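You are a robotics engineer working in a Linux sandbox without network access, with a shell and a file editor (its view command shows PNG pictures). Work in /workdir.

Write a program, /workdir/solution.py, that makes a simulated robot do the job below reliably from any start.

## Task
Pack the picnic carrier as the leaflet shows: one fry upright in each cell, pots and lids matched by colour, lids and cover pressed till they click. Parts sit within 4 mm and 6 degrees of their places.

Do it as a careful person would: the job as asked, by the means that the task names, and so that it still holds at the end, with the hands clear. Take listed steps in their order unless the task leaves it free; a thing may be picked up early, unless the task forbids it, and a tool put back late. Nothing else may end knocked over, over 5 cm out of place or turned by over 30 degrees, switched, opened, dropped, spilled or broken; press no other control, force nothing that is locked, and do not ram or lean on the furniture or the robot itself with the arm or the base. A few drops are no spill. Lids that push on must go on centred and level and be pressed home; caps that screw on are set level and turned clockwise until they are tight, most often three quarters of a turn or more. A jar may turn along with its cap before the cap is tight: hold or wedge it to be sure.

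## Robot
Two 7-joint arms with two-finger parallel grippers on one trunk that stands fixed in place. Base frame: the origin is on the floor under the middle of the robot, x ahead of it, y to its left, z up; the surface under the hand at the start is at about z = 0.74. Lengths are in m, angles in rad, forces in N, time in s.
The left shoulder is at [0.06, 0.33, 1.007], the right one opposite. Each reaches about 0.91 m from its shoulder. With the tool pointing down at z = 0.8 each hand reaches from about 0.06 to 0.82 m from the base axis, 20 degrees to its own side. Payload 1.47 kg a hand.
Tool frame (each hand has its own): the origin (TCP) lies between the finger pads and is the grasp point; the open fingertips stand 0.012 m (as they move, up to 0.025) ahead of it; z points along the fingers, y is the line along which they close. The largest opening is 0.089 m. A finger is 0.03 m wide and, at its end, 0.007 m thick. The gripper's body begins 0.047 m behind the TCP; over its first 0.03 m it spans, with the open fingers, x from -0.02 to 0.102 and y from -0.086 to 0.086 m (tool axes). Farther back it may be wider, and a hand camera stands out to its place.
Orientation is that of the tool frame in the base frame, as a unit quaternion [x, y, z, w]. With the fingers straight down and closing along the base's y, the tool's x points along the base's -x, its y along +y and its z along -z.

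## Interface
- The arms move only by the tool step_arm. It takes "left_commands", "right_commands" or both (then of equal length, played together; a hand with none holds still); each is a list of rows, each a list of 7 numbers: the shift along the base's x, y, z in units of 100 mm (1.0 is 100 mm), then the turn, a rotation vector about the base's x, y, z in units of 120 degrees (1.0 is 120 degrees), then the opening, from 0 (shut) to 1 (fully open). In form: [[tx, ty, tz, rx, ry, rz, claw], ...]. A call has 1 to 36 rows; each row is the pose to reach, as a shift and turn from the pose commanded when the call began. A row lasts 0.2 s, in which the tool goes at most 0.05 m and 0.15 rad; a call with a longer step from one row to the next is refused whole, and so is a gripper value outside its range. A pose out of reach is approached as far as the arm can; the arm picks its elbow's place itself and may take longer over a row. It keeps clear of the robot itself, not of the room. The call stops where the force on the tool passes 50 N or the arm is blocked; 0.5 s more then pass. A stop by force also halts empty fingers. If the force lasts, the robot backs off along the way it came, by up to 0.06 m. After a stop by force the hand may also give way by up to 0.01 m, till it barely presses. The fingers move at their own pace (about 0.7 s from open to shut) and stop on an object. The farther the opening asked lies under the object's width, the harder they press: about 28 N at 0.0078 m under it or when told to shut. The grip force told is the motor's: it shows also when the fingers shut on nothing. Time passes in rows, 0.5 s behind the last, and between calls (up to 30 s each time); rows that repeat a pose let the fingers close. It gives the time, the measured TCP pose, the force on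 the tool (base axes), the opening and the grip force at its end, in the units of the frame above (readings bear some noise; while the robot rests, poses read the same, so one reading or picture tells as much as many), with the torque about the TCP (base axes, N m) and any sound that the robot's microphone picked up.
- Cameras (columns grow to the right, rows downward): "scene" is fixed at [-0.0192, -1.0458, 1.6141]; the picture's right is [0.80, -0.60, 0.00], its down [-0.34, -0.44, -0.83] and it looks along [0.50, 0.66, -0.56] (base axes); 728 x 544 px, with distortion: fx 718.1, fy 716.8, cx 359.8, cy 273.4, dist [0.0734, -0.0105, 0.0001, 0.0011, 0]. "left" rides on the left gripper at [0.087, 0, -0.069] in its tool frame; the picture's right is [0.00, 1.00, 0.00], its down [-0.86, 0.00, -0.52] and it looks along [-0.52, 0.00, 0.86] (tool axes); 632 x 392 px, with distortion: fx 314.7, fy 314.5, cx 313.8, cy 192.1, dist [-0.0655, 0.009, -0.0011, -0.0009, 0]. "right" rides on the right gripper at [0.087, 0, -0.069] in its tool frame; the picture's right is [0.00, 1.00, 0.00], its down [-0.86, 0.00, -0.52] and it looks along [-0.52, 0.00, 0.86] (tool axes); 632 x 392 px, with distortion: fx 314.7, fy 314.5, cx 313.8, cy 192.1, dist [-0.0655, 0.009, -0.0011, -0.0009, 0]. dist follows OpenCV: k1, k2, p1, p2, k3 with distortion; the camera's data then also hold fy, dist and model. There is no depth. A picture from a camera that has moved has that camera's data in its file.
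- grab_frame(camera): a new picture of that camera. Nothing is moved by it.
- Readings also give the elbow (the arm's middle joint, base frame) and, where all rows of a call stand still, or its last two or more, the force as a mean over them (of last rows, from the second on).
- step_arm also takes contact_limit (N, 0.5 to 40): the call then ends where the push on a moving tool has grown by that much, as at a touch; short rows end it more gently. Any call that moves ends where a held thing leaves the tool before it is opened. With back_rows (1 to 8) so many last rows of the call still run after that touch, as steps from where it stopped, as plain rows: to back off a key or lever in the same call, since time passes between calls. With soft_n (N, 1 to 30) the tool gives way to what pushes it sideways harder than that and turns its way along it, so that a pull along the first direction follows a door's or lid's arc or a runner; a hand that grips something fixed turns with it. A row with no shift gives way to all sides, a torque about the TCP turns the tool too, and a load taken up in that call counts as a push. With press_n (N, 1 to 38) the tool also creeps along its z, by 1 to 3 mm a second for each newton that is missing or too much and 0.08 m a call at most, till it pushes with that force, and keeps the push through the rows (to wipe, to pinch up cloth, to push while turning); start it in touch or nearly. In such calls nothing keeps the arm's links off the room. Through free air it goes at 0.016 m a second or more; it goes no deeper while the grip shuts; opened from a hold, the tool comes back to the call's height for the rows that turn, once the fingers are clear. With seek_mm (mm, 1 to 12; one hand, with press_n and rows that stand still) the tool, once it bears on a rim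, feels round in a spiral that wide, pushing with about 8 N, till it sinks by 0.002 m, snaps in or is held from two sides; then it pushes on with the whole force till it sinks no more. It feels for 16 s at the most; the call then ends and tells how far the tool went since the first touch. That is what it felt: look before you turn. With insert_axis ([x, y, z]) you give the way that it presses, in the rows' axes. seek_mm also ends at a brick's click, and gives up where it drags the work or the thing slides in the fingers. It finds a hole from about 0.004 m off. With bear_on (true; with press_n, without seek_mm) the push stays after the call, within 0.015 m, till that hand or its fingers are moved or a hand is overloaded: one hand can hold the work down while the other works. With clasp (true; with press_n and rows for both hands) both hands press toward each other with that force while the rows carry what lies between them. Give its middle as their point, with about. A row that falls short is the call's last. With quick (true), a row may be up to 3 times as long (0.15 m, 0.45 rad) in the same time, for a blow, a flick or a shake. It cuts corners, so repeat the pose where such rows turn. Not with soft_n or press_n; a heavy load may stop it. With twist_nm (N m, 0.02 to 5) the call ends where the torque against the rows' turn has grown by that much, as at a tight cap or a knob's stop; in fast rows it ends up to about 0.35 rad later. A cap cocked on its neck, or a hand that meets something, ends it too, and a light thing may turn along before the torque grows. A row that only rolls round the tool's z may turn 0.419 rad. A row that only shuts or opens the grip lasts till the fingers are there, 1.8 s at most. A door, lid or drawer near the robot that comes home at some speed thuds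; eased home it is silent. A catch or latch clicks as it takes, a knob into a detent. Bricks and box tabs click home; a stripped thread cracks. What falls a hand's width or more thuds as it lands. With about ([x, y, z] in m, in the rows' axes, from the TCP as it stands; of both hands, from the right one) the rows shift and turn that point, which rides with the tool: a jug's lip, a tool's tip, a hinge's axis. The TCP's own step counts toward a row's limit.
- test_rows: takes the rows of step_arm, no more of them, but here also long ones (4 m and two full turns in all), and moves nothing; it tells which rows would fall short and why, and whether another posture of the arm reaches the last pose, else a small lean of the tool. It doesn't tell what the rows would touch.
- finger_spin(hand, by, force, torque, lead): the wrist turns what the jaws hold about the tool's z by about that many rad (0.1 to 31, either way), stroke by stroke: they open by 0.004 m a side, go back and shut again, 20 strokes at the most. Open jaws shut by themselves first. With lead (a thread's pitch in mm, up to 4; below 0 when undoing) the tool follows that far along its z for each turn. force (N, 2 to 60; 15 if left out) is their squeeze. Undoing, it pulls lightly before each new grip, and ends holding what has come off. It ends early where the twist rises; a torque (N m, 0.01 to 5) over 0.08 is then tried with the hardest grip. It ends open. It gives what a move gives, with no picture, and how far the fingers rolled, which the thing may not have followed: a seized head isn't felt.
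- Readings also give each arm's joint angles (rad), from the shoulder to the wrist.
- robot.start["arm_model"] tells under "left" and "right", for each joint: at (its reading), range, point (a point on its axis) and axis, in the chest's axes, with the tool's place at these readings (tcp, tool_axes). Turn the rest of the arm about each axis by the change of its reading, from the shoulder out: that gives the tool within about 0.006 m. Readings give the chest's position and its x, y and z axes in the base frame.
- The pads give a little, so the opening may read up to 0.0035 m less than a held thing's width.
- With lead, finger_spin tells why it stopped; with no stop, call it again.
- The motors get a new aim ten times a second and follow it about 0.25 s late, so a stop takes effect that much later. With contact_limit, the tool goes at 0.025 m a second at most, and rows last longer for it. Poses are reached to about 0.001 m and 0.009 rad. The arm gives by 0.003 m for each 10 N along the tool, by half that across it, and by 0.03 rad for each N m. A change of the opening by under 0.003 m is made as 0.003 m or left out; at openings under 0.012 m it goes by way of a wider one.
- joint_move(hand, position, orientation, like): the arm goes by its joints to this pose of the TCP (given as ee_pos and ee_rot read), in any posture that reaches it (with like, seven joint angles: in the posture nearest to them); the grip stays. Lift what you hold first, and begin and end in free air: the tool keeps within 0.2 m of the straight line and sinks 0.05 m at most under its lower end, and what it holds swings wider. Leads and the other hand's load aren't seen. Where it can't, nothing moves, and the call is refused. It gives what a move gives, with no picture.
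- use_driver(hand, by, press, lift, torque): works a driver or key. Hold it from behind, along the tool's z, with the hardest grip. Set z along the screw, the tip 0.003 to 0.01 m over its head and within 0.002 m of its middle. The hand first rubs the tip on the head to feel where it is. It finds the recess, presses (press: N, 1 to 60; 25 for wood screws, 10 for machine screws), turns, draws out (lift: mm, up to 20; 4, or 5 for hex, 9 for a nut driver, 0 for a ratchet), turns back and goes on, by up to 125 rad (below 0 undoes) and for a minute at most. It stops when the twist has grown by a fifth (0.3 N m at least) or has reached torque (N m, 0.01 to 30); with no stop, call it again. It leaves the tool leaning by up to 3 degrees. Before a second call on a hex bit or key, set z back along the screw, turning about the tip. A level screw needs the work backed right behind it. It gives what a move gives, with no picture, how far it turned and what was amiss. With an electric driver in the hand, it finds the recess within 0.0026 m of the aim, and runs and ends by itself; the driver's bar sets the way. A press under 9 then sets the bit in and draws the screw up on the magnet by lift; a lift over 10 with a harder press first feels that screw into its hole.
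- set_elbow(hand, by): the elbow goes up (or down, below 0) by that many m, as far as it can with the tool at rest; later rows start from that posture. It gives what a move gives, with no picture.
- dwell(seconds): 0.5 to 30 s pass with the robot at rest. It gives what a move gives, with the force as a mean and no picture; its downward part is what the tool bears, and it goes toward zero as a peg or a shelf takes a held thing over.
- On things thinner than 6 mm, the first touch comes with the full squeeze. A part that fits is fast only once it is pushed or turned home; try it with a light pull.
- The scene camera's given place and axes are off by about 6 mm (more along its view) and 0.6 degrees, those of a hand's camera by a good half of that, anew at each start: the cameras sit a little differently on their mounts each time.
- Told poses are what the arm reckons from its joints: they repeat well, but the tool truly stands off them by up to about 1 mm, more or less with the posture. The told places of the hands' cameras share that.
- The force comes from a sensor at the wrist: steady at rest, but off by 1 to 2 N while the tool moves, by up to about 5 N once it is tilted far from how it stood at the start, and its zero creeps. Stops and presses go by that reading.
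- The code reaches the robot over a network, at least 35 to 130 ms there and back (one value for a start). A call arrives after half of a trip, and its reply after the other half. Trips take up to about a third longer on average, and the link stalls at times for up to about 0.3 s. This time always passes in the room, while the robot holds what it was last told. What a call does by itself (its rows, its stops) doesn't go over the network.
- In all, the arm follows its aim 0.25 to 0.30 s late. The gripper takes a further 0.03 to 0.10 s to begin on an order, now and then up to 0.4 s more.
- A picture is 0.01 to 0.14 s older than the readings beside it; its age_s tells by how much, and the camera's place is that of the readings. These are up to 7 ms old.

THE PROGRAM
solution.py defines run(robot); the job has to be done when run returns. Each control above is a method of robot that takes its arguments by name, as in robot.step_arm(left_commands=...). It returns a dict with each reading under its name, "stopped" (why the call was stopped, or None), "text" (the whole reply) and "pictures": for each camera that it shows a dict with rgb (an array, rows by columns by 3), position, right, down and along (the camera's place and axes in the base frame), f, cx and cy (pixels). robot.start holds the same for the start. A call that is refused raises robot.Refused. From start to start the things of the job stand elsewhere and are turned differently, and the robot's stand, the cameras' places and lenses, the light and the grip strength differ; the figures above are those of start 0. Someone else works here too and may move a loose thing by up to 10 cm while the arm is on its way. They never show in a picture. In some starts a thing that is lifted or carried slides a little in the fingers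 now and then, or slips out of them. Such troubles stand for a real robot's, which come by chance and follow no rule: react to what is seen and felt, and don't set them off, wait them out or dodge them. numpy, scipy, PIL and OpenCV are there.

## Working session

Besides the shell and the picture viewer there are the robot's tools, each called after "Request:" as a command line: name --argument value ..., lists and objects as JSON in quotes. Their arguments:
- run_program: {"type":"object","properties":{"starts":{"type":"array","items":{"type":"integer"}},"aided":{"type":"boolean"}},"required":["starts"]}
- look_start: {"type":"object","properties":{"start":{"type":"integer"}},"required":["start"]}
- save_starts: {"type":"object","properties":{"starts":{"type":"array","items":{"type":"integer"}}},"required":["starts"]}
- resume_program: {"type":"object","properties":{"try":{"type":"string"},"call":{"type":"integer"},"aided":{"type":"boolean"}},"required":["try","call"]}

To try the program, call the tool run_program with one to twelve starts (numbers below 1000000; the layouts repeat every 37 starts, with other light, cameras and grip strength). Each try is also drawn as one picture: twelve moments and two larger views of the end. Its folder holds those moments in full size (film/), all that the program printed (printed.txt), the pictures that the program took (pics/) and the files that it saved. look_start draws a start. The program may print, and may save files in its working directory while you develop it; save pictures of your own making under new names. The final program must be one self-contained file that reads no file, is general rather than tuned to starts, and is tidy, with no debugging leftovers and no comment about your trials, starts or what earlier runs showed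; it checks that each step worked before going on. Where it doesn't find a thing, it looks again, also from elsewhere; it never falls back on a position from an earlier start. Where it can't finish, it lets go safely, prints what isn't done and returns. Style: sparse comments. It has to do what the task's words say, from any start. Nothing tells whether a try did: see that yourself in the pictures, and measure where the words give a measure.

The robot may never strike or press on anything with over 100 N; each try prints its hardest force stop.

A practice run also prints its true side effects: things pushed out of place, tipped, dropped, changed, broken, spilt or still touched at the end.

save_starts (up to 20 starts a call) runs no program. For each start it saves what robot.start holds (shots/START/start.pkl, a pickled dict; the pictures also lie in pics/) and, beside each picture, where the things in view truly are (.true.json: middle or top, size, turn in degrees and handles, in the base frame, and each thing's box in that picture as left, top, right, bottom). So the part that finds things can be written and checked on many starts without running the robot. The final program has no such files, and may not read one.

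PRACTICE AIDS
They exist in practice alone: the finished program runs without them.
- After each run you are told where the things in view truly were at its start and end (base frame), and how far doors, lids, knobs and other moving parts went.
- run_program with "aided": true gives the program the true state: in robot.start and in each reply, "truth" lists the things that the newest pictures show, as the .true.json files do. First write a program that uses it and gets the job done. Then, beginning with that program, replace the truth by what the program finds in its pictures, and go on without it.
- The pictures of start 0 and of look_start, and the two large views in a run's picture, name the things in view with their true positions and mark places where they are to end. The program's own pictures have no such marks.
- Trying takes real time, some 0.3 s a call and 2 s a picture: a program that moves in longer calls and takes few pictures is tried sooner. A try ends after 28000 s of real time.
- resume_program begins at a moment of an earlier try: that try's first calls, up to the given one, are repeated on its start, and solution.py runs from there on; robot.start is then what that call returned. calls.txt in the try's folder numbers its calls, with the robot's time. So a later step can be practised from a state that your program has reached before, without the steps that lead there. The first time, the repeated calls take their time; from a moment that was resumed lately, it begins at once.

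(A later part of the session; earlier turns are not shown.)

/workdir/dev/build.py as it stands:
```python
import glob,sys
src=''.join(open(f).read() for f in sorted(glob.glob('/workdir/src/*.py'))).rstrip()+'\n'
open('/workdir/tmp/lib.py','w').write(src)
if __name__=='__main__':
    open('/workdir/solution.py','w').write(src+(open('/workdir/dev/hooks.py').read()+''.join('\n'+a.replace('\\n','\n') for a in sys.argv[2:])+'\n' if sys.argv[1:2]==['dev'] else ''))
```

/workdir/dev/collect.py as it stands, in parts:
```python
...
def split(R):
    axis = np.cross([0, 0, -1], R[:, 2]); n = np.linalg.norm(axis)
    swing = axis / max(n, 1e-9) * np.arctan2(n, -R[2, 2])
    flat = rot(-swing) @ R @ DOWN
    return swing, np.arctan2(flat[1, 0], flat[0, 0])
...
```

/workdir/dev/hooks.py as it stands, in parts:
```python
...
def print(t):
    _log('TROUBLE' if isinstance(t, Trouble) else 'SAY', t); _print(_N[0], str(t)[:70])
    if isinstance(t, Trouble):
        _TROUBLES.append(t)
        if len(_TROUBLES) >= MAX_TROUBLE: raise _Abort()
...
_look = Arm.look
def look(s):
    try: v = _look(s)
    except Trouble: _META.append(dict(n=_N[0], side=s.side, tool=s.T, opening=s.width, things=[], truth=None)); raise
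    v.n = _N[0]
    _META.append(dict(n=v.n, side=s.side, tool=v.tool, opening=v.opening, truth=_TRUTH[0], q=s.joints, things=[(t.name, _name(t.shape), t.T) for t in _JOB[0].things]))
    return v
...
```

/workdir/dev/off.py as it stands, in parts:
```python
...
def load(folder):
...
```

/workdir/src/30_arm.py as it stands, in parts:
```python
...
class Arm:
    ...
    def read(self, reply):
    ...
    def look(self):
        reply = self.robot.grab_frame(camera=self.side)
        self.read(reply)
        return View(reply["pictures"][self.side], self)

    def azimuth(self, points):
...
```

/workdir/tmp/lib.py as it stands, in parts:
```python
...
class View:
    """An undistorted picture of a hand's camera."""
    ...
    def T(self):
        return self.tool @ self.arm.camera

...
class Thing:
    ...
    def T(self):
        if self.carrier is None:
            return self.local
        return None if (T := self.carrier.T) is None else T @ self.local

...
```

```bash
cd /workdir; grep -n "grab_frame" -B3 -A12 tmp/src_v1/30_arm.py | head -60; cat runs/014_start1/calls.txt | cut -c1-300; ls runs/014_start1 runs/014_start1/pics; cat runs/014_start1/pics/*left.json | head -50; cat runs/014_start1/log.txt | cut -c1-250 | head
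```

```text
25-        self.sounds = "".join(line for line in reply.get("text", "").splitlines() if line.startswith("heard"))
26-
27-    def look(self):
28:        view = View(self.robot.grab_frame(camera=self.side)["pictures"][self.side], self)
29-        self.T = view.tool
30-        return view
31-
32-    def azimuth(self, points):
33-        return np.arctan2(points[..., 1] - self.shoulder[1], points[..., 0] - self.shoulder[0])
34-
35-    def slack(self, tools):
36-        """How much farther the arm could stretch at these tool poses."""
37-        z = tools[..., :3, 2]
38-        flange = tools[..., :3, 3] - 246.7 * z - self.shoulder
39-        along = (flange * z).sum(-1)
40-        return 648.8 - np.hypot(along, norm(flange - along[..., None] * z, axis=-1) - 76)
1 5.0 s step_arm
2 6.9 s step_arm
3 8.4 s joint_move
4 13.4 s step_arm
5 15.3 s step_arm
6 17.3 s step_arm
7 17.4 s grab_frame
runs/014_start1:
calls.txt
chart.png
dev.pkl
film
film.png
log.txt
pics
printed.txt
solution.py

runs/014_start1/pics:
000_left.json
000_left.png
000_right.json
000_right.png
000_scene.json
000_scene.png
009_left.json
009_left.png
{"position": [0.3418, 0.1789, 1.1408], "right": [-0.0013, 1.0, -0.0002], "down": [0.856, 0.0012, 0.5169], "along": [0.5169, 0.0004, -0.856], "f": 314.7, "cx": 313.8, "cy": 192.1, "fy": 314.5, "dist": [-0.0655, 0.009, -0.0011, -0.0009, 0], "model": "radial", "age_s": 0.047}{"position": [0.5423, 0.3797, 1.1519], "right": [0.0031, -1.0, -0.0049], "down": [-1.0, -0.0031, 0.0041], "along": [-0.0041, 0.0049, -1.0], "f": 314.7, "cx": 313.8, "cy": 192.1, "fy": 314.5, "dist": [-0.0655, 0.009, -0.0011, -0.0009, 0], "model": "radial", "age_s": 0.035}[1 3s]     step r 22 [ 345.4 -364.5 1062.8] F [0.1, -0.1, 0.2] w 0.089 q [ 0.6 -0.8 -0.5  2.3 -0.3  1.5 -0.2] 
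[2 4s]     step r 6 [ 330.  -400.6 1060. ] F [-0.3, 0.0, 0.2] w 0.089 q [ 0.4 -0.8 -0.5  2.3 -0.3  1.5  0.1] 
[3 5s]   joint_move r 0 [ 330.  -399.8 1059.9] F [-0.2, -0.1, 0.5] w 0.089 q [-0.2 -0.7 -0.   2.4 -0.   1.5 -0.2] 
[4 9s]     step l 22 [ 345.2  364.4 1061.8] F [0.0, -0.3, -0.2] w 0.089 q [ 0.4 -0.7 -0.4  2.3 -0.2  1.5 -0.4] 
[5 10s]     step l 6 [ 330.4  400.3 1059.5] F [0.1, -0.3, -0.1] w 0.089 q [ 0.2 -0.7 -0.3  2.4 -0.2  1.5 -0. ] 
[6 11s]     step l 7 [ 502.6  379.7 1048.9] F [0.2, -0.1, -0.1] w 0.089 q [ 0.3 -0.5 -0.4  2.5 -0.2  0.6  0.1] 
[7 13s] Traceback (most recent call last):
  File "solution.py", line 1706, in run
    try: _run(_Robot(robot))
         ~~~~^^^^^^^^^^^^^^^
```

```bash
cd /workdir; grep -v "    step" runs/013_start1/log.txt | head -5 | cut -c1-200; python - <<'E'
import re,json,glob,os,numpy as np,pickle
np.set_printoptions(suppress=True,precision=2,linewidth=200)
D=pickle.load(open('runs/013_start1/dev.pkl','rb'))
print(D.keys(), D['meta'][0].keys(), len(D['meta']))
steps={}
for l in open('runs/013_start1/log.txt'):
    m=re.match(r'\[(\d+) \d+s\]\s+step (\w) \d+ \[([^\]]*)\]',l)
    if m: steps[int(m[1])]=(m[2],np.array(m[3].split(),float))
for side in 'lr':
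    R=[];
    for m in D['meta']:
        if m['side'][0]==side and m['n']-1 in steps and steps[m['n']-1][0]==side:
            R.append((m['tool'],steps[m['n']-1][1]))
    # tool_p - ee = off + Rtool@dm
    A=np.vstack([np.c_[np.eye(3),T[:3,:3]] for T,_ in R]); b=np.hstack([T[:3,3]-e for T,e in R])
    x=np.linalg.lstsq(A,b,rcond=None)[0]; r=(b-A@x).reshape(-1,3)
    print(side,len(R),x,r.std(0),abs(r).max(0))
E
```

```text
[22 38s]    search BASE 8 1 q 0.74 (530.1 -47.6 741.0 yaw -97.9 tilt 0.0)
[22 39s]    search LEAFLET 8 1 q 0.70 (665.1 -26.0 744.8 yaw -3.2 tilt 30.0)
[41 82s]    search COVER 8 1 q 0.55 (602.1 -358.4 741.5 yaw 178.7 tilt 0.0)
[41 82s]    search TRAY 8 1 q 0.85 (617.1 307.4 740.2 yaw 9.7 tilt 0.0)
[41 82s]    search HOLDER 8 1 q 0.86 (370.4 42.4 742.2 yaw 61.9 tilt 0.0)
dict_keys(['meta', 'fits', 'mounts', 'grey']) dict_keys(['n', 'side', 'told', 'tool', 'K', 'opening', 'mount', 'grey', 'truth', 'q', 'things']) 378Traceback (most recent call last):
  File "<stdin>", line 15, in <module>
    return _nx.concatenate(arrs, 0, dtype=dtype, casting=casting)
           ~~~~~~~~~~~~~~~^^^^^^^^^^^^^^^^^^^^^^^^^^^^^^^^^^^^^^^
ValueError: need at least one array to concatenate
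```

```bash
cd /workdir; grep  "step" runs/013_start1/log.txt | head -5 | cut -c1-200; grep -n "class View" -A22 tmp/src_v1/20_vision.py; sed -n 1,26p tmp/src_v1/30_arm.py; ls tmp
```

```text
[1 4s]     step right 22 [ 345.4 -364.5 1062.8] F [0.1, -0.1, 0.2] w 0.089 0.0 q [ 0.6 -0.8 -0.5  2.3 -0.3  1.5 -0.2]  []
[2 7s]     step right 6 [ 330.  -400.6 1060. ] F [-0.3, 0.0, 0.2] w 0.089 0.0 q [ 0.4 -0.8 -0.5  2.3 -0.3  1.5  0.1]  []
[3 10s]     step left 22 [ 345.7  364.7 1062.3] F [0.2, 0.1, -0.1] w 0.089 0.0 q [ 0.4 -0.7 -0.4  2.3 -0.2  1.5 -0.4]  []
[4 13s]     step left 6 [ 329.7  399.8 1059.5] F [-0.1, -0.4, -0.3] w 0.089 0.2 q [ 0.2 -0.7 -0.3  2.4 -0.2  1.5 -0. ]  []
[5 14s]     step left 7 [ 503.3  379.6 1048.9] F [-0.2, 0.1, 0.1] w 0.089 0.1 q [ 0.3 -0.5 -0.4  2.5 -0.2  0.6  0.1]  []
21:class View:
22-    """An undistorted picture of a hand's camera."""
23-
24-    def __init__(self, picture, arm):
25-        self.arm, self.opening = arm, arm.width
26-        self.K = np.array([[picture["f"], 0, picture["cx"]], [0, picture["fy"], picture["cy"]], [0, 0, 1]])
27-        self.size = picture["rgb"].shape[1::-1]
28-        maps = cv2.initUndistortRectifyMap(self.K, np.array(picture["dist"], float), None, self.K, self.size, cv2.CV_32F)
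29-        self.rgb = cv2.remap(picture["rgb"], *maps, cv2.INTER_CUBIC, borderMode=cv2.BORDER_REPLICATE)
30-        self.told = camera_pose(picture)
31-        self.tool = self.told @ inv(arm.camera)
32-        self.cache = {}
33-
34-    @property
35-    def T(self):
36-        return self.told @ self.arm.mount
37-
38-    def project(self, points):
39-        q = apply(inv(self.T), points) @ self.K.T
40-        return q[..., :2] / np.maximum(q[..., 2:], 1.0)
41-
42-    def scale(self, point):
43-        """Pixels per mm at a point."""
# ---------------------------------------------------------------- arms

def tool(x, y, z, yaw, lean=0.0):
    """A tool pose with the camera toward yaw, leaning so that the camera rises."""
    return pose(x, y, z, yaw, -lean) @ pose(roll=180)


class Arm:
    def __init__(self, robot, side):
        self.robot, self.side, self.sign = robot, side, 1 if side == "left" else -1
        self.shoulder = np.array([60.0, 330 * self.sign, 1007])
        self.mount, self.grey, self.floor = np.eye(4), None, TABLE
        self.wish, self.load, self.hold = SPAN, None, 0.0
        self.read(robot.start)
        self.camera = inv(self.T) @ camera_pose(robot.start["pictures"][side])

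    def read(self, reply):
        def get(key):
            return np.array(reply[f"{self.side}_{key}"], float)

        self.T = pose(*get("ee_pos") * 1000)
        self.T[:3, :3] = Rotation.from_quat(get("ee_rot")).as_matrix()
        self.width, self.joints = float(get("opening")) * 1000, get("joint angles")
        self.stopped = reply.get("stopped") or ""
        self.sounds = "".join(line for line in reply.get("text", "").splitlines() if line.startswith("heard"))

b.pkl
base.png
cal.pkl
col.py
cover.png
found.pkl
fries.png
h.pkl
holder.png
ice.png
lib.py
m.png
m1.png
m2.png
mount0.pkl
o.png
pots.png
rack.png
reach.py
src_v1
t1.py
t2.py
t3.py
t4.py
t5.py
t6.py
t7.py
t8.py
u1.py
u2.py
```

```bash
cd /workdir; python - <<'E'
import re,json,glob,os,numpy as np,pickle
np.set_printoptions(suppress=True,precision=2,linewidth=200)
D=pickle.load(open('runs/013_start1/dev.pkl','rb'))
steps={}
for l in open('runs/013_start1/log.txt'):
    m=re.match(r'\[(\d+) \d+s\]\s+step (\w)\w* \d+ \[([^\]]*)\]',l)
    if m: steps[int(m[1])]=(m[2],np.array(m[3].split(),float))
for side in 'lr':
    R=[];
    for m in D['meta']:
        if m['side'][0]==side and m['n']-1 in steps and steps[m['n']-1][0]==side:
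            R.append((m['tool'],steps[m['n']-1][1]))
    A=np.vstack([np.c_[np.eye(3),T[:3,:3]] for T,_ in R]); b=np.hstack([T[:3,3]-e for T,e in R])
    x=np.linalg.lstsq(A,b,rcond=None)[0]; r=(b-A@x).reshape(-1,3)
    print(side,len(R),x,r.std(0),abs(r).max(0), np.percentile(np.linalg.norm(r,axis=1),[50,90,99]))
E
```

```text
l 153 [ 0.83  0.24  0.07  0.79 -0.28 -0.11] [0.15 0.18 0.16] [0.53 0.63 0.4 ] [0.24 0.41 0.57]
r 224 [-1.21 -1.44  1.32 -1.39  1.36  1.3 ] [0.15 0.16 0.16] [0.58 0.57 0.43] [0.24 0.39 0.52]
```

```bash
cd /workdir; python - <<'E'
import re
p='src/30_arm.py'; s=open(p).read()
s=s.replace('''        reply = self.robot.grab_frame(camera=self.side)
        self.read(reply)
        return View(reply["pictures"][self.side], self)
''','''        self.read(self.robot.dwell(seconds=0.5))
        return View(self.robot.grab_frame(camera=self.side)["pictures"][self.side], self)
''')
open(p,'w').write(s)
p='dev/hooks.py'; s=open(p).read()
s=s.replace('''    try: v = _look(s)
    except Trouble: _META.append(dict(n=_N[0], side=s.side, tool=s.T, opening=s.width, things=[], truth=None)); raise
''','''    v = _look(s)
''')
open(p,'w').write(s)
E
python dev/build.py dev
```

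```text
(no output)
```

Request:
run_program --starts '[1,16]' --aided true

```text
start 1: the program ran to its end; ended at 1090 s after 607 calls; force stops 0; side effects: none; picture: runs/015_start1/film.png
truly, at the start (base frame, m): carrier base middle [0.533, -0.048, 0.754], turned -98.0 degrees; mayonnaise pot middle [0.424, -0.294, 0.761], turned -79.0 degrees; horseradish pot middle [0.43, -0.433, 0.761], turned -113.0 degrees; mustard pot middle [0.567, -0.208, 0.761], turned -85.0 degrees; ice pack middle [0.362, 0.225, 0.771], turned -64.0 degrees; parmesan shaker middle [0.38, -0.14, 0.773], turned 112.0 degrees; fry holder middle [0.37, 0.042, 0.765], turned -118.0 degrees; long divider middle [0.555, 0.118, 0.771], turned -89.0 degrees; short divider middle [0.515, 0.117, 0.771], turned -89.0 degrees; short divider middle [0.475, 0.117, 0.771], turned -89.0 degrees; zucchini fry middle [0.562, 0.343, 0.762], turned -77.0 degrees; zucchini fry middle [0.569, 0.302, 0.762], turned -84.0 degrees; zucchini fry middle [0.577, 0.253, 0.762], turned -78.0 degrees; zucchini fry middle [0.667, 0.364, 0.762], turned -82.0 degrees; zucchini fry middle [0.676, 0.315, 0.762], turned -76.0 degrees; zucchini fry middle [0.683, 0.272, 0.762], turned -80.0 degrees
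truly, at the end (base frame, m): carrier base middle [0.52, -0.053, 0.754], turned -97.0 degrees; parmesan shaker middle [0.472, -0.101, 0.779], turned 119.0 degrees; fry holder middle [0.497, -0.02, 0.771], turned 83.0 degrees; long divider middle [0.497, -0.021, 0.775], turned -97.0 degrees; short divider middle [0.499, -0.004, 0.775], turned -7.0 degrees; short divider middle [0.496, -0.037, 0.775], turned -7.0 degrees; zucchini fry middle [0.514, -0.023, 0.788], turned -97.0 degrees; zucchini fry middle [0.485, 0.018, 0.788], turned -6.0 degrees; zucchini fry middle [0.477, -0.057, 0.788], turned 173.0 degrees; zucchini fry middle [0.51, -0.058, 0.788], turned 174.0 degrees; zucchini fry middle [0.479, -0.016, 0.788], turned -98.0 degrees; zucchini fry middle [0.7, 0.274, 0.762], turned -78.0 degrees; purple pot lid middle [0.557, -0.058, 0.786], turned -88.0 degrees; fry dish middle [0.622, 0.308, 0.747], turned -80.0 degrees; slotted block middle [0.516, 0.117, 0.749], turned -89.0 degrees; feed funnel middle [0.585, 0.52, 0.811], turned -90.0 degrees
343 the base is not to be seen
572 the grip on the fry missed
585 the grip on the fry missed
597 the grip on the fry missed
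607 the grip on the fry missed

start 16: the program ran to its end; ended at 943 s after 534 calls; force stops 0; side effects: none; picture: runs/015_start16/film.png
truly, at the start (base frame, m): carrier base middle [0.59, 0.091, 0.754], turned -83.0 degrees; mayonnaise pot middle [0.446, -0.07, 0.761], turned -71.0 degrees; horseradish pot middle [0.565, -0.202, 0.761], turned 123.0 degrees; mustard pot middle [0.631, -0.072, 0.761], turned -151.0 degrees; ice pack middle [0.457, 0.407, 0.771], turned 41.0 degrees; parmesan shaker middle [0.744, 0.083, 0.773], turned -157.0 degrees; fry holder middle [0.495, 0.263, 0.765], turned 91.0 degrees; long divider middle [0.696, 0.283, 0.771], turned -85.0 degrees; short divider middle [0.656, 0.279, 0.771], turned -85.0 degrees; short divider middle [0.616, 0.276, 0.771], turned -85.0 degrees; zucchini fry middle [0.624, 0.524, 0.762], turned -108.0 degrees; zucchini fry middle [0.609, 0.485, 0.762], turned -115.0 degrees; zucchini fry middle [0.591, 0.439, 0.762], turned -109.0 degrees; zucchini fry middle [0.726, 0.488, 0.762], turned -113.0 degrees; zucchini fry middle [0.708, 0.441, 0.762], turned -107.0 degrees; zucchini fry middle [0.692, 0.401, 0.762], turned -111.0 degrees
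truly, at the end (base frame, m): carrier base middle [0.596, 0.087, 0.754], turned -83.0 degrees; mayonnaise pot middle [0.626, 0.147, 0.767], turned -48.0 degrees; mustard pot middle [0.64, 0.037, 0.767], turned -144.0 degrees; ice pack middle [0.6, 0.034, 0.777], turned 97.0 degrees; parmesan shaker middle [0.562, 0.029, 0.779], turned -166.0 degrees; fry holder middle [0.565, 0.113, 0.771], turned -83.0 degrees; long divider middle [0.565, 0.112, 0.775], turned -83.0 degrees; short divider middle [0.563, 0.129, 0.775], turned 7.0 degrees; short divider middle [0.567, 0.096, 0.775], turned -173.0 degrees; zucchini fry middle [0.624, 0.524, 0.762], turned -108.0 degrees; zucchini fry middle [0.609, 0.485, 0.762], turned -115.0 degrees; zucchini fry middle [0.591, 0.439, 0.762], turned -109.0 degrees; zucchini fry middle [0.726, 0.488, 0.762], turned -113.0 degrees; zucchini fry middle [0.708, 0.441, 0.762], turned -107.0 degrees; zucchini fry middle [0.692, 0.401, 0.762], turned -111.0 degrees; white pot lid middle [0.626, 0.147, 0.786], turned -56.0 degrees
380 the short divider does not sit right
419 the short divider is not to be seen
457 the short divider is not to be seen
496 the short divider is not to be seen
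534 the short divider is not to be seen
```

```bash
cd /workdir; grep -v "    step" runs/015_start1/log.txt | cut -c1-190 | sed -n 1,150p
```

```text
[3 6s]   joint_move r 0 [ 330.1 -400.1 1060. ] F [0.0, -0.2, 0.2] w 0.089 q [-0.2 -0.7 -0.   2.4 -0.   1.5 -0.2] 
[19 29s]   joint_move l 0 [ 330.   399.7 1059.7] F [0.3, -0.1, 0.4] w 0.089 q [-0.2 -0.7 -0.   2.4 -0.   1.5 -0.2] 
[32 43s]    search BASE 8 1 q 0.79 (531.6 -44.9 740.5 yaw -98.0 tilt 0.0)
[32 44s]    search LEAFLET 8 1 q 0.59 (665.8 88.1 745.1 yaw -3.2 tilt 30.0)
[48 67s]   joint_move l 0 [ 329.7  399.9 1059.2] F [0.5, 0.0, -0.6] w 0.089 q [-0.2 -0.7 -0.   2.4 -0.   1.5 -0.2] 
[60 87s]    search COVER 8 1 q 0.54 (602.7 -357.5 740.4 yaw -1.0 tilt 0.0)
[60 87s]    search TRAY 8 1 q 0.78 (617.0 307.2 740.0 yaw 9.5 tilt 0.0)
[60 88s]    search HOLDER 8 1 q 0.84 (369.9 42.4 740.2 yaw 61.9 tilt 0.0)
[60 88s]    search RACK 8 1 q 0.74 (516.0 117.2 740.2 yaw 90.8 tilt 0.0)
[60 89s]    search ICE 8 1 q 0.79 (360.9 225.1 740.1 yaw 116.4 tilt 0.0)
[60 89s]    search SHAKER 8 1 q 0.82 (379.4 -140.9 740.1 yaw -0.2 tilt 0.0)
[60 90s]    search whitepot 8 1 q 0.66 (423.6 -294.5 740.2 yaw -0.2 tilt 0.0)
[60 91s]    search purplepot 8 1 q 0.78 (429.5 -433.6 740.2 yaw -0.5 tilt 0.0)
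[60 91s]    search yellowpot 8 1 q 0.90 (566.0 -208.4 740.1 yaw 0.3 tilt 0.0)
[60 91s]    search whitelid 8 1 q 0.88 (356.2 -414.4 740.2 yaw -0.2 tilt 0.0)
[60 91s]    search purplelid 8 1 q 0.81 (459.7 -191.5 740.1 yaw 0.1 tilt 0.0)
[60 91s]    search yellowlid 8 1 q 0.89 (343.6 -277.9 740.0 yaw 0.0 tilt 0.0)
[60 92s]    search FRY 8 1 q 0.78 (538.9 244.5 762.1 yaw 101.8 tilt 90.0)
[60 92s]    search FRY 8 1 q 0.81 (630.1 358.3 762.1 yaw 97.6 tilt 90.0)
[60 92s]    search FRY 8 1 q 0.76 (524.3 333.8 762.2 yaw 102.3 tilt 90.0)
[60 92s]    search FRY 8 1 q 0.75 (529.6 297.8 762.2 yaw 96.2 tilt 90.0)
[60 93s]    search FRY 8 1 q 0.74 (639.3 305.5 762.0 yaw 102.5 tilt 90.0)
[60 93s]    search FRY 8 1 q 0.85 (644.5 264.8 762.3 yaw 100.0 tilt 90.0)
[60 94s] SURVEY floors [739.3 741. ] base (532.7 -48.4 741.0 yaw -97.7 tilt 0.1) missing [] 93.7s
[60 94s] PACK white pot (423.6 -294.5 740.2 yaw -0.2 tilt 0.0)
[60 94s]   plan right cost 2.5 w 44 pick[0.2 lean -0 bear 99 slack 358 open 58] place[0.1 lean -0 bear 95 slack 110 open 52 seat 0 drop 0] 0.4s
[64 105s]     refit whitepot q 0.78 d [0.7 0.8 0. ] r [ 0.  0. -0.] err [0.3 0.3 0.8]
[64 105s]     refit purplepot q 0.86 d [ 0.7  0.8 -0.1] r [-0.  0.  0.] err [0.3 0.1 0.7]
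[64 105s]     refit yellowlid q 0.91 d [ 0.5 -0.   0. ] r [-0.   0.   0.1] 
[64 105s]     refit whitepot q 0.78 d [0. 0. 0.] r [ 0.  0. -0.] err [0.3 0.3 0.8]
[64 105s]   plan right cost 2.3 w 44 pick[0.1 lean 0 bear 99 slack 357 open 58] place[0.0 lean -0 bear 95 slack 110 open 52 seat 0 drop 0] 0.4s
[67 110s]    descend short 0.1 2.5s
[68 112s]   took w 43.2 q [-0.3  0.   0.4  2.6 -0.   0.5 -1.7] 17.8s
[69 114s]    placing 0.0 lean -0 bear 95 slack 110 seat 0 drop 0 0.0s
[72 121s]     grip whitepot q 0.24 d [0.4 0.  0.3] r [ 0.   0.1 -0. ] err [ 0.5 -0.5 -0.6]
[72 121s]     grip whitepot q 0.25 d [0.6 0.  0.1] r [0.  0.3 0. ] err [ 0.7 -0.5 -0.7]
[72 121s]     refit BASE q 0.88 d [0.1 0.1 0. ] r [ 0. -0. -0.] err [-0.2 -0.2  1. ]
[72 121s]    placing 0.0 lean -0 bear 95 slack 110 seat 0 drop 0 0.1s
[73 125s]    descend short 3.5 4.1s
[74 126s]   insert True 12.7s
[78 131s]     refit BASE q 0.90 d [0.3 0.1 0. ] r [-0.  0. -0.] err [ 0.1 -0.1  1. ]
[78 131s]     refit whitepot q 0.91 d [0.2 0.3 0. ] r [0. 0. 0.] err [ 0.3 -0.3  0.8]
[78 131s]   inspect True local (-55.3 37.1 6.0 yaw 45.0 tilt 0.0) 4.4s
[78 131s] PACKED white pot True 37.1s
[78 131s] PACK purple pot (430.3 -432.9 740.9 yaw -0.4 tilt 0.0)
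[78 131s]   plan right cost 2.3 w 44 pick[0.0 lean -0 bear 90 slack 339 open 58] place[0.0 lean -0 bear 84 slack 143 open 52 seat 0 drop 0] 0.5s
[83 139s]     refit purplepot q 0.85 d [-0.1  0.1  0. ] r [ 0.   0.  -0.1] err [0.1 0.3 0.8]
[83 139s]     refit whitelid q 0.83 d [0.8 0.7 0. ] r [-0.  0.  0.] 
[83 139s]     refit purplepot q 0.85 d [-0.  0.  0.] r [ 0.   0.  -0.1] err [0.1 0.3 0.8]
[83 139s]   plan right cost 2.2 w 44 pick[0.0 lean 0 bear 90 slack 339 open 58] place[0.0 lean -0 bear 84 slack 143 open 52 seat 0 drop 0] 0.2s
[86 143s]    descend short -0.7 1.8s
[87 145s]   took w 43.2 q [-0.4  0.1  0.1  2.6 -0.   0.5 -1.6] 14.0s
[88 147s]    placing 0.0 lean -0 bear 84 slack 143 seat 0 drop 0 0.1s
[92 156s]     grip purplepot q 0.77 d [ 0.   0.  -0.1] r [ 0.  -0.2  0. ] err [-0.1  0.4 -0.3]
[92 156s]     refit BASE q 0.89 d [-0.3 -0.2  0. ] r [-0. -0. -0.] err [-0.2 -0.3  1. ]
[92 156s]    placing 0.0 lean 0 bear 84 slack 144 seat 0 drop 0 0.1s
[93 159s]    descend short -0.2 3.0s
[95 161s]     grip purplepot q 0.84 d [ 0.  0. -0.] r [ 0.  -0.1  0. ] err [-0.1  0.7 -0.7]
[95 161s]     refit BASE q 0.87 d [ 0.3 -0.1  0.1] r [-0.  -0.   0.1] err [ 0.1 -0.3  1.1]
[95 161s]    placing 0.0 lean 0 bear 84 slack 144 seat 0 drop 0 0.1s
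[96 165s]    descend short 3.0 3.8s
[97 166s]   insert True 18.3s
[101 170s]     refit BASE q 0.91 d [ 0.   0.2 -0. ] r [-0.  -0.  -0.1] err [ 0.1 -0.1  1. ]
[101 170s]     refit purplepot q 0.88 d [0.1 0.3 0. ] r [-0.  0.  0.] err [-0.1  0.2  0.7]
[101 170s]   inspect True local (-0.3 37.1 6.0 yaw 30.0 tilt 0.0) 4.1s
[101 170s] PACKED purple pot True 38.9s
[101 170s] PACK yellow pot (566.0 -208.4 740.1 yaw 0.3 tilt 0.0)
[101 170s]   plan right cost 2.2 w 44 pick[0.0 lean -0 bear 77 slack 203 open 58] place[0.0 lean -0 bear 88 slack 174 open 52 seat 0 drop 0] 0.5s
[105 175s]     refit yellowpot q 0.89 d [0.5 0.1 0.1] r [ 0. -0.  0.] err [-0.5 -0.3  0.8]
[105 175s]     refit purplelid q 0.91 d [ 0.6 -0.4  0.1] r [-0.  0.  0.] 
[105 175s]     refit yellowpot q 0.89 d [0.  0.  0.1] r [ 0. -0.  0.] err [-0.5 -0.3  0.8]
[105 175s]   plan right cost 2.2 w 44 pick[0.0 lean 0 bear 77 slack 203 open 58] place[0.0 lean -0 bear 73 slack 174 open 52 seat 0 drop 0] 0.3s
[108 180s]    descend short 0.4 2.1s
[109 181s]   took w 43.2 q [-0.1  0.4  0.3  2.  -0.2  0.7 -1.2] 11.1s
[110 182s]    placing 0.0 lean -0 bear 73 slack 174 seat 0 drop 0 0.1s
[113 187s]     grip yellowpot q 0.83 d [0.1 0.1 0.3] r [-0. -0. -0.] err [ 0.3  0.4 -0.8]
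[113 188s]     refit BASE q 0.88 d [-0.2 -0.3  0.1] r [-0.   0.  -0.1] err [-0.1 -0.4  1.1]
[113 188s]    placing 0.0 lean -0 bear 73 slack 174 seat 0 drop 0 0.1s
[114 191s]    descend short -0.6 2.9s
[116 193s]     grip yellowpot q 0.85 d [-0.1  0.   0.1] r [-0. -0. -0.] err [ 0.3 -0.2 -1.3]
[116 193s]     refit BASE q 0.86 d [0.2 0.3 0.1] r [-0.  0.  0.] err [ 0.2 -0.1  1.1]
[116 193s]    placing 0.0 lean 0 bear 73 slack 174 seat 0 drop 0 0.1s
[117 197s]    descend short 3.3 3.5s
[118 198s]   insert True 15.5s
[122 202s]     refit BASE q 0.89 d [-0.2  0.1  0. ] r [0.  0.  0.2] err [-0.  -0.1  1. ]
[122 202s]     refit yellowpot q 0.89 d [0.2 0.2 0. ] r [-0. -0.  0.] err [-0.4  0.7  0.8]
[122 202s]   inspect True local (54.8 37.2 6.0 yaw 15.0 tilt 0.0) 3.8s
[122 202s] PACKED yellow pot True 31.8s
[122 202s] PACK white lid (357.0 -413.7 741.0 yaw -0.1 tilt 0.0)
[122 202s]   plan right cost 5.0 w 50 pick[0.4 lean -15 bear 16 slack 352 open 65] place[0.9 lean -15 bear 80 slack 94 open 59 seat 0 drop 3.5] 0.4s
[126 208s]     refit whitelid q 0.70 d [0.3 0.6 0. ] r [0. 0. 0.] 
[126 208s]     refit yellowlid q 0.91 d [-0.5  0.2  0.1] r [ 0.  0. -0.] 
[126 208s]     refit whitelid q 0.70 d [0. 0. 0.] r [0. 0. 0.] 
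[126 208s]   plan right cost 4.9 w 50 pick[0.3 lean -15 bear 16 slack 352 open 65] place[0.9 lean -15 bear 20 slack 45 open 59 seat 0 drop 3.5] 0.2s
[129 211s]    descend short 0.9 1.5s
[130 214s]   took w 50.9 q [-0.4  0.1  0.2  2.6 -0.1  0.7 -0.2] 12.1s
[131 216s]    placing 0.9 lean -15 bear 20 slack 45 seat 0 drop 3.5 0.1s
[135 226s]     grip whitelid q 0.48 d [0.5 0.  0.3] r [-0. -0.  0.] 
[135 226s]     grip whitelid q 0.54 d [ 1.6  0.  -0.8] r [-0.   0.5  0. ] 
[135 226s]     refit BASE q 0.72 d [ 0.1 -0.   0.1] r [-0.  0. -0.] err [ 0.1 -0.1  1.1]
[135 226s]     refit whitepot q 0.00 d [0.2 0.1 0. ] r [0. 0. 0.] err [ 0.4 -0.1  0.8]
[135 226s]    placing 0.9 lean -15 bear 20 slack 45 seat 0 drop 3.5 0.1s
[136 229s]    descend short -0.5 2.7s
[137 230s]   insert True 14.1s
[141 236s]    descend short 24.1 3.4s
[142 237s]   press 24 proud -2.9 clicks [0, 1] 7.3s
[145 240s]     refit BASE q 0.83 d [0.9 0.7 0. ] r [-0.   0.  -0.1] err [-0.   0.6  1. ]
[145 240s]     refit whitepot q 0.83 d [0.2 0.2 0. ] r [ 0. -0. -0.] err [0.4 1.6 0.7]
[145 240s]     refit whitelid q 0.82 d [0.1 0.1 0. ] r [-0. -0.  0.] 
[145 240s]   inspect True local (-0.0 0.1 36.0 yaw -75.0 tilt 0.0) 3.1s
[145 240s] PACKED white lid True 38.6s
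[145 240s] PACK purple lid (460.3 -191.9 741.1 yaw 0.1 tilt 0.0)
[145 241s]   plan right cost 3.6 w 50 pick[0.0 lean -0 bear 26 slack 301 open 65] place[0.0 lean -0 bear 24 slack 141 open 59 seat 0 drop 3.5] 0.4s
[149 245s]     refit purplelid q 0.87 d [0.2 0.5 0.1] r [-0.  0.  0.] 
[149 245s]     refit yellowlid q 0.92 d [ 0.3 -0.6  0.1] r [-0.  0.  0.] 
[149 245s]     refit SHAKER q 0.67 d [ 0.6  0.2 -0. ] r [-0.  0. -0.] err [-0.  -0.8  1. ]
[149 245s]     refit purplelid q 0.87 d [ 0.  -0.   0.1] r [-0.  0.  0.] 
[149 245s]   plan right cost 3.5 w 50 pick[0.0 lean -0 bear 26 slack 301 open 65] place[0.0 lean -0 bear 24 slack 141 open 59 seat 0 drop 3.5] 0.2s
[152 248s]    descend short 0.3 1.2s
[153 249s]   took w 50.6 q [-0.2  0.3  0.5  2.4 -0.2  0.5 -0.3] 9.0s
[154 251s]    placing 0.0 lean -0 bear 24 slack 141 seat 0 drop 3.5 0.0s
[157 256s]     grip purplelid q 0.82 d [0.3 0.1 0.1] r [-0.  0. -0.] 
[157 256s]     refit BASE q 0.65 d [ 0.1 -0.6 -0. ] r [-0.   0.  -0.1] err [0.1 0.  1. ]
[157 256s]     refit purplepot q 0.68 d [0.2 0.2 0. ] r [-0.  0.  0.] err [ 0.  -0.6  0.7]
[157 256s]    placing 0.0 lean -0 bear 24 slack 141 seat 0 drop 3.5 0.0s
[158 259s]    descend short 0.1 2.7s
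[159 259s]   insert True 8.2s
[163 266s]    descend short 23.9 3.9s
[164 267s]   press 24 proud -3.1 clicks [0, 1] 7.2s
[167 270s]     refit BASE q 0.71 d [ 1.5  1.6 -0. ] r [0.  0.  0.1] err [-0.5 -0.3  1. ]
[167 270s]     refit purplepot q 0.79 d [0.2 0.5 0. ] r [-0. -0.  0.] err [0.6 0.4 0.7]
[167 270s]     refit purplelid q 0.86 d [0.1 0.3 0. ] r [-0.  0. -0.] 
[167 270s]   inspect True local (-0.2 0.2 36.0 yaw -60.0 tilt 0.0) 3.2s
[167 270s] PACKED purple lid True 29.4s
[167 270s] PACK yellow lid (344.0 -278.4 741.1 yaw 0.1 tilt 0.0)
[167 270s]   plan left cost 4.4 w 50 pick[0.0 lean 0 bear -10 slack 53 open 65] place[0.0 lean -0 bear -27 slack 55 open 59 seat 0 drop 3.5] 0.4s
[174 281s]     refit yellowlid q 0.93 d [0.1 0.8 0.1] r [ 0.  0. -0.] 
[174 281s]     refit yellowlid q 0.93 d [0.  0.  0.1] r [ 0.  0. -0.] 
[174 281s]   plan left cost 3.6 w 50 pick[0.0 lean -0 bear -10 slack 54 open 65] place[0.0 lean -0 bear -27 slack 55 open 59 seat 0 drop 3.5] 0.2s
[177 284s]    descend short 0.1 1.1s
[178 285s]   took w 50.9 q [ 0.8  1.   0.6  1.2 -0.6  1.1  0.1] 15.5s
[179 287s]    placing 0.0 lean -0 bear -27 slack 55 seat 0 drop 3.5 0.1s
[182 293s]     grip yellowlid q 0.77 d [ 0.3 -0.  -0. ] r [-0.  -0.2 -0. ] 
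[182 293s]     refit BASE q 0.70 d [0.3 0.7 0.1] r [ 0.   0.  -0.3] err [-0.2  0.4 -0.6]
[182 293s]     refit yellowpot q 0.74 d [ 0.2 -0.1  0. ] r [ 0. -0. -0.] err [ 0.3  0.8 -0.9]
[182 293s]    placing 0.0 lean 0 bear -27 slack 57 seat 0 drop 3.5 0.1s
[183 296s]    descend short -0.8 2.8s
[184 297s]   insert True 9.8s
[188 303s]    descend short 25.3 3.7s
[189 305s]   press 24 proud -1.7 clicks [1, 0] 7.8s
```

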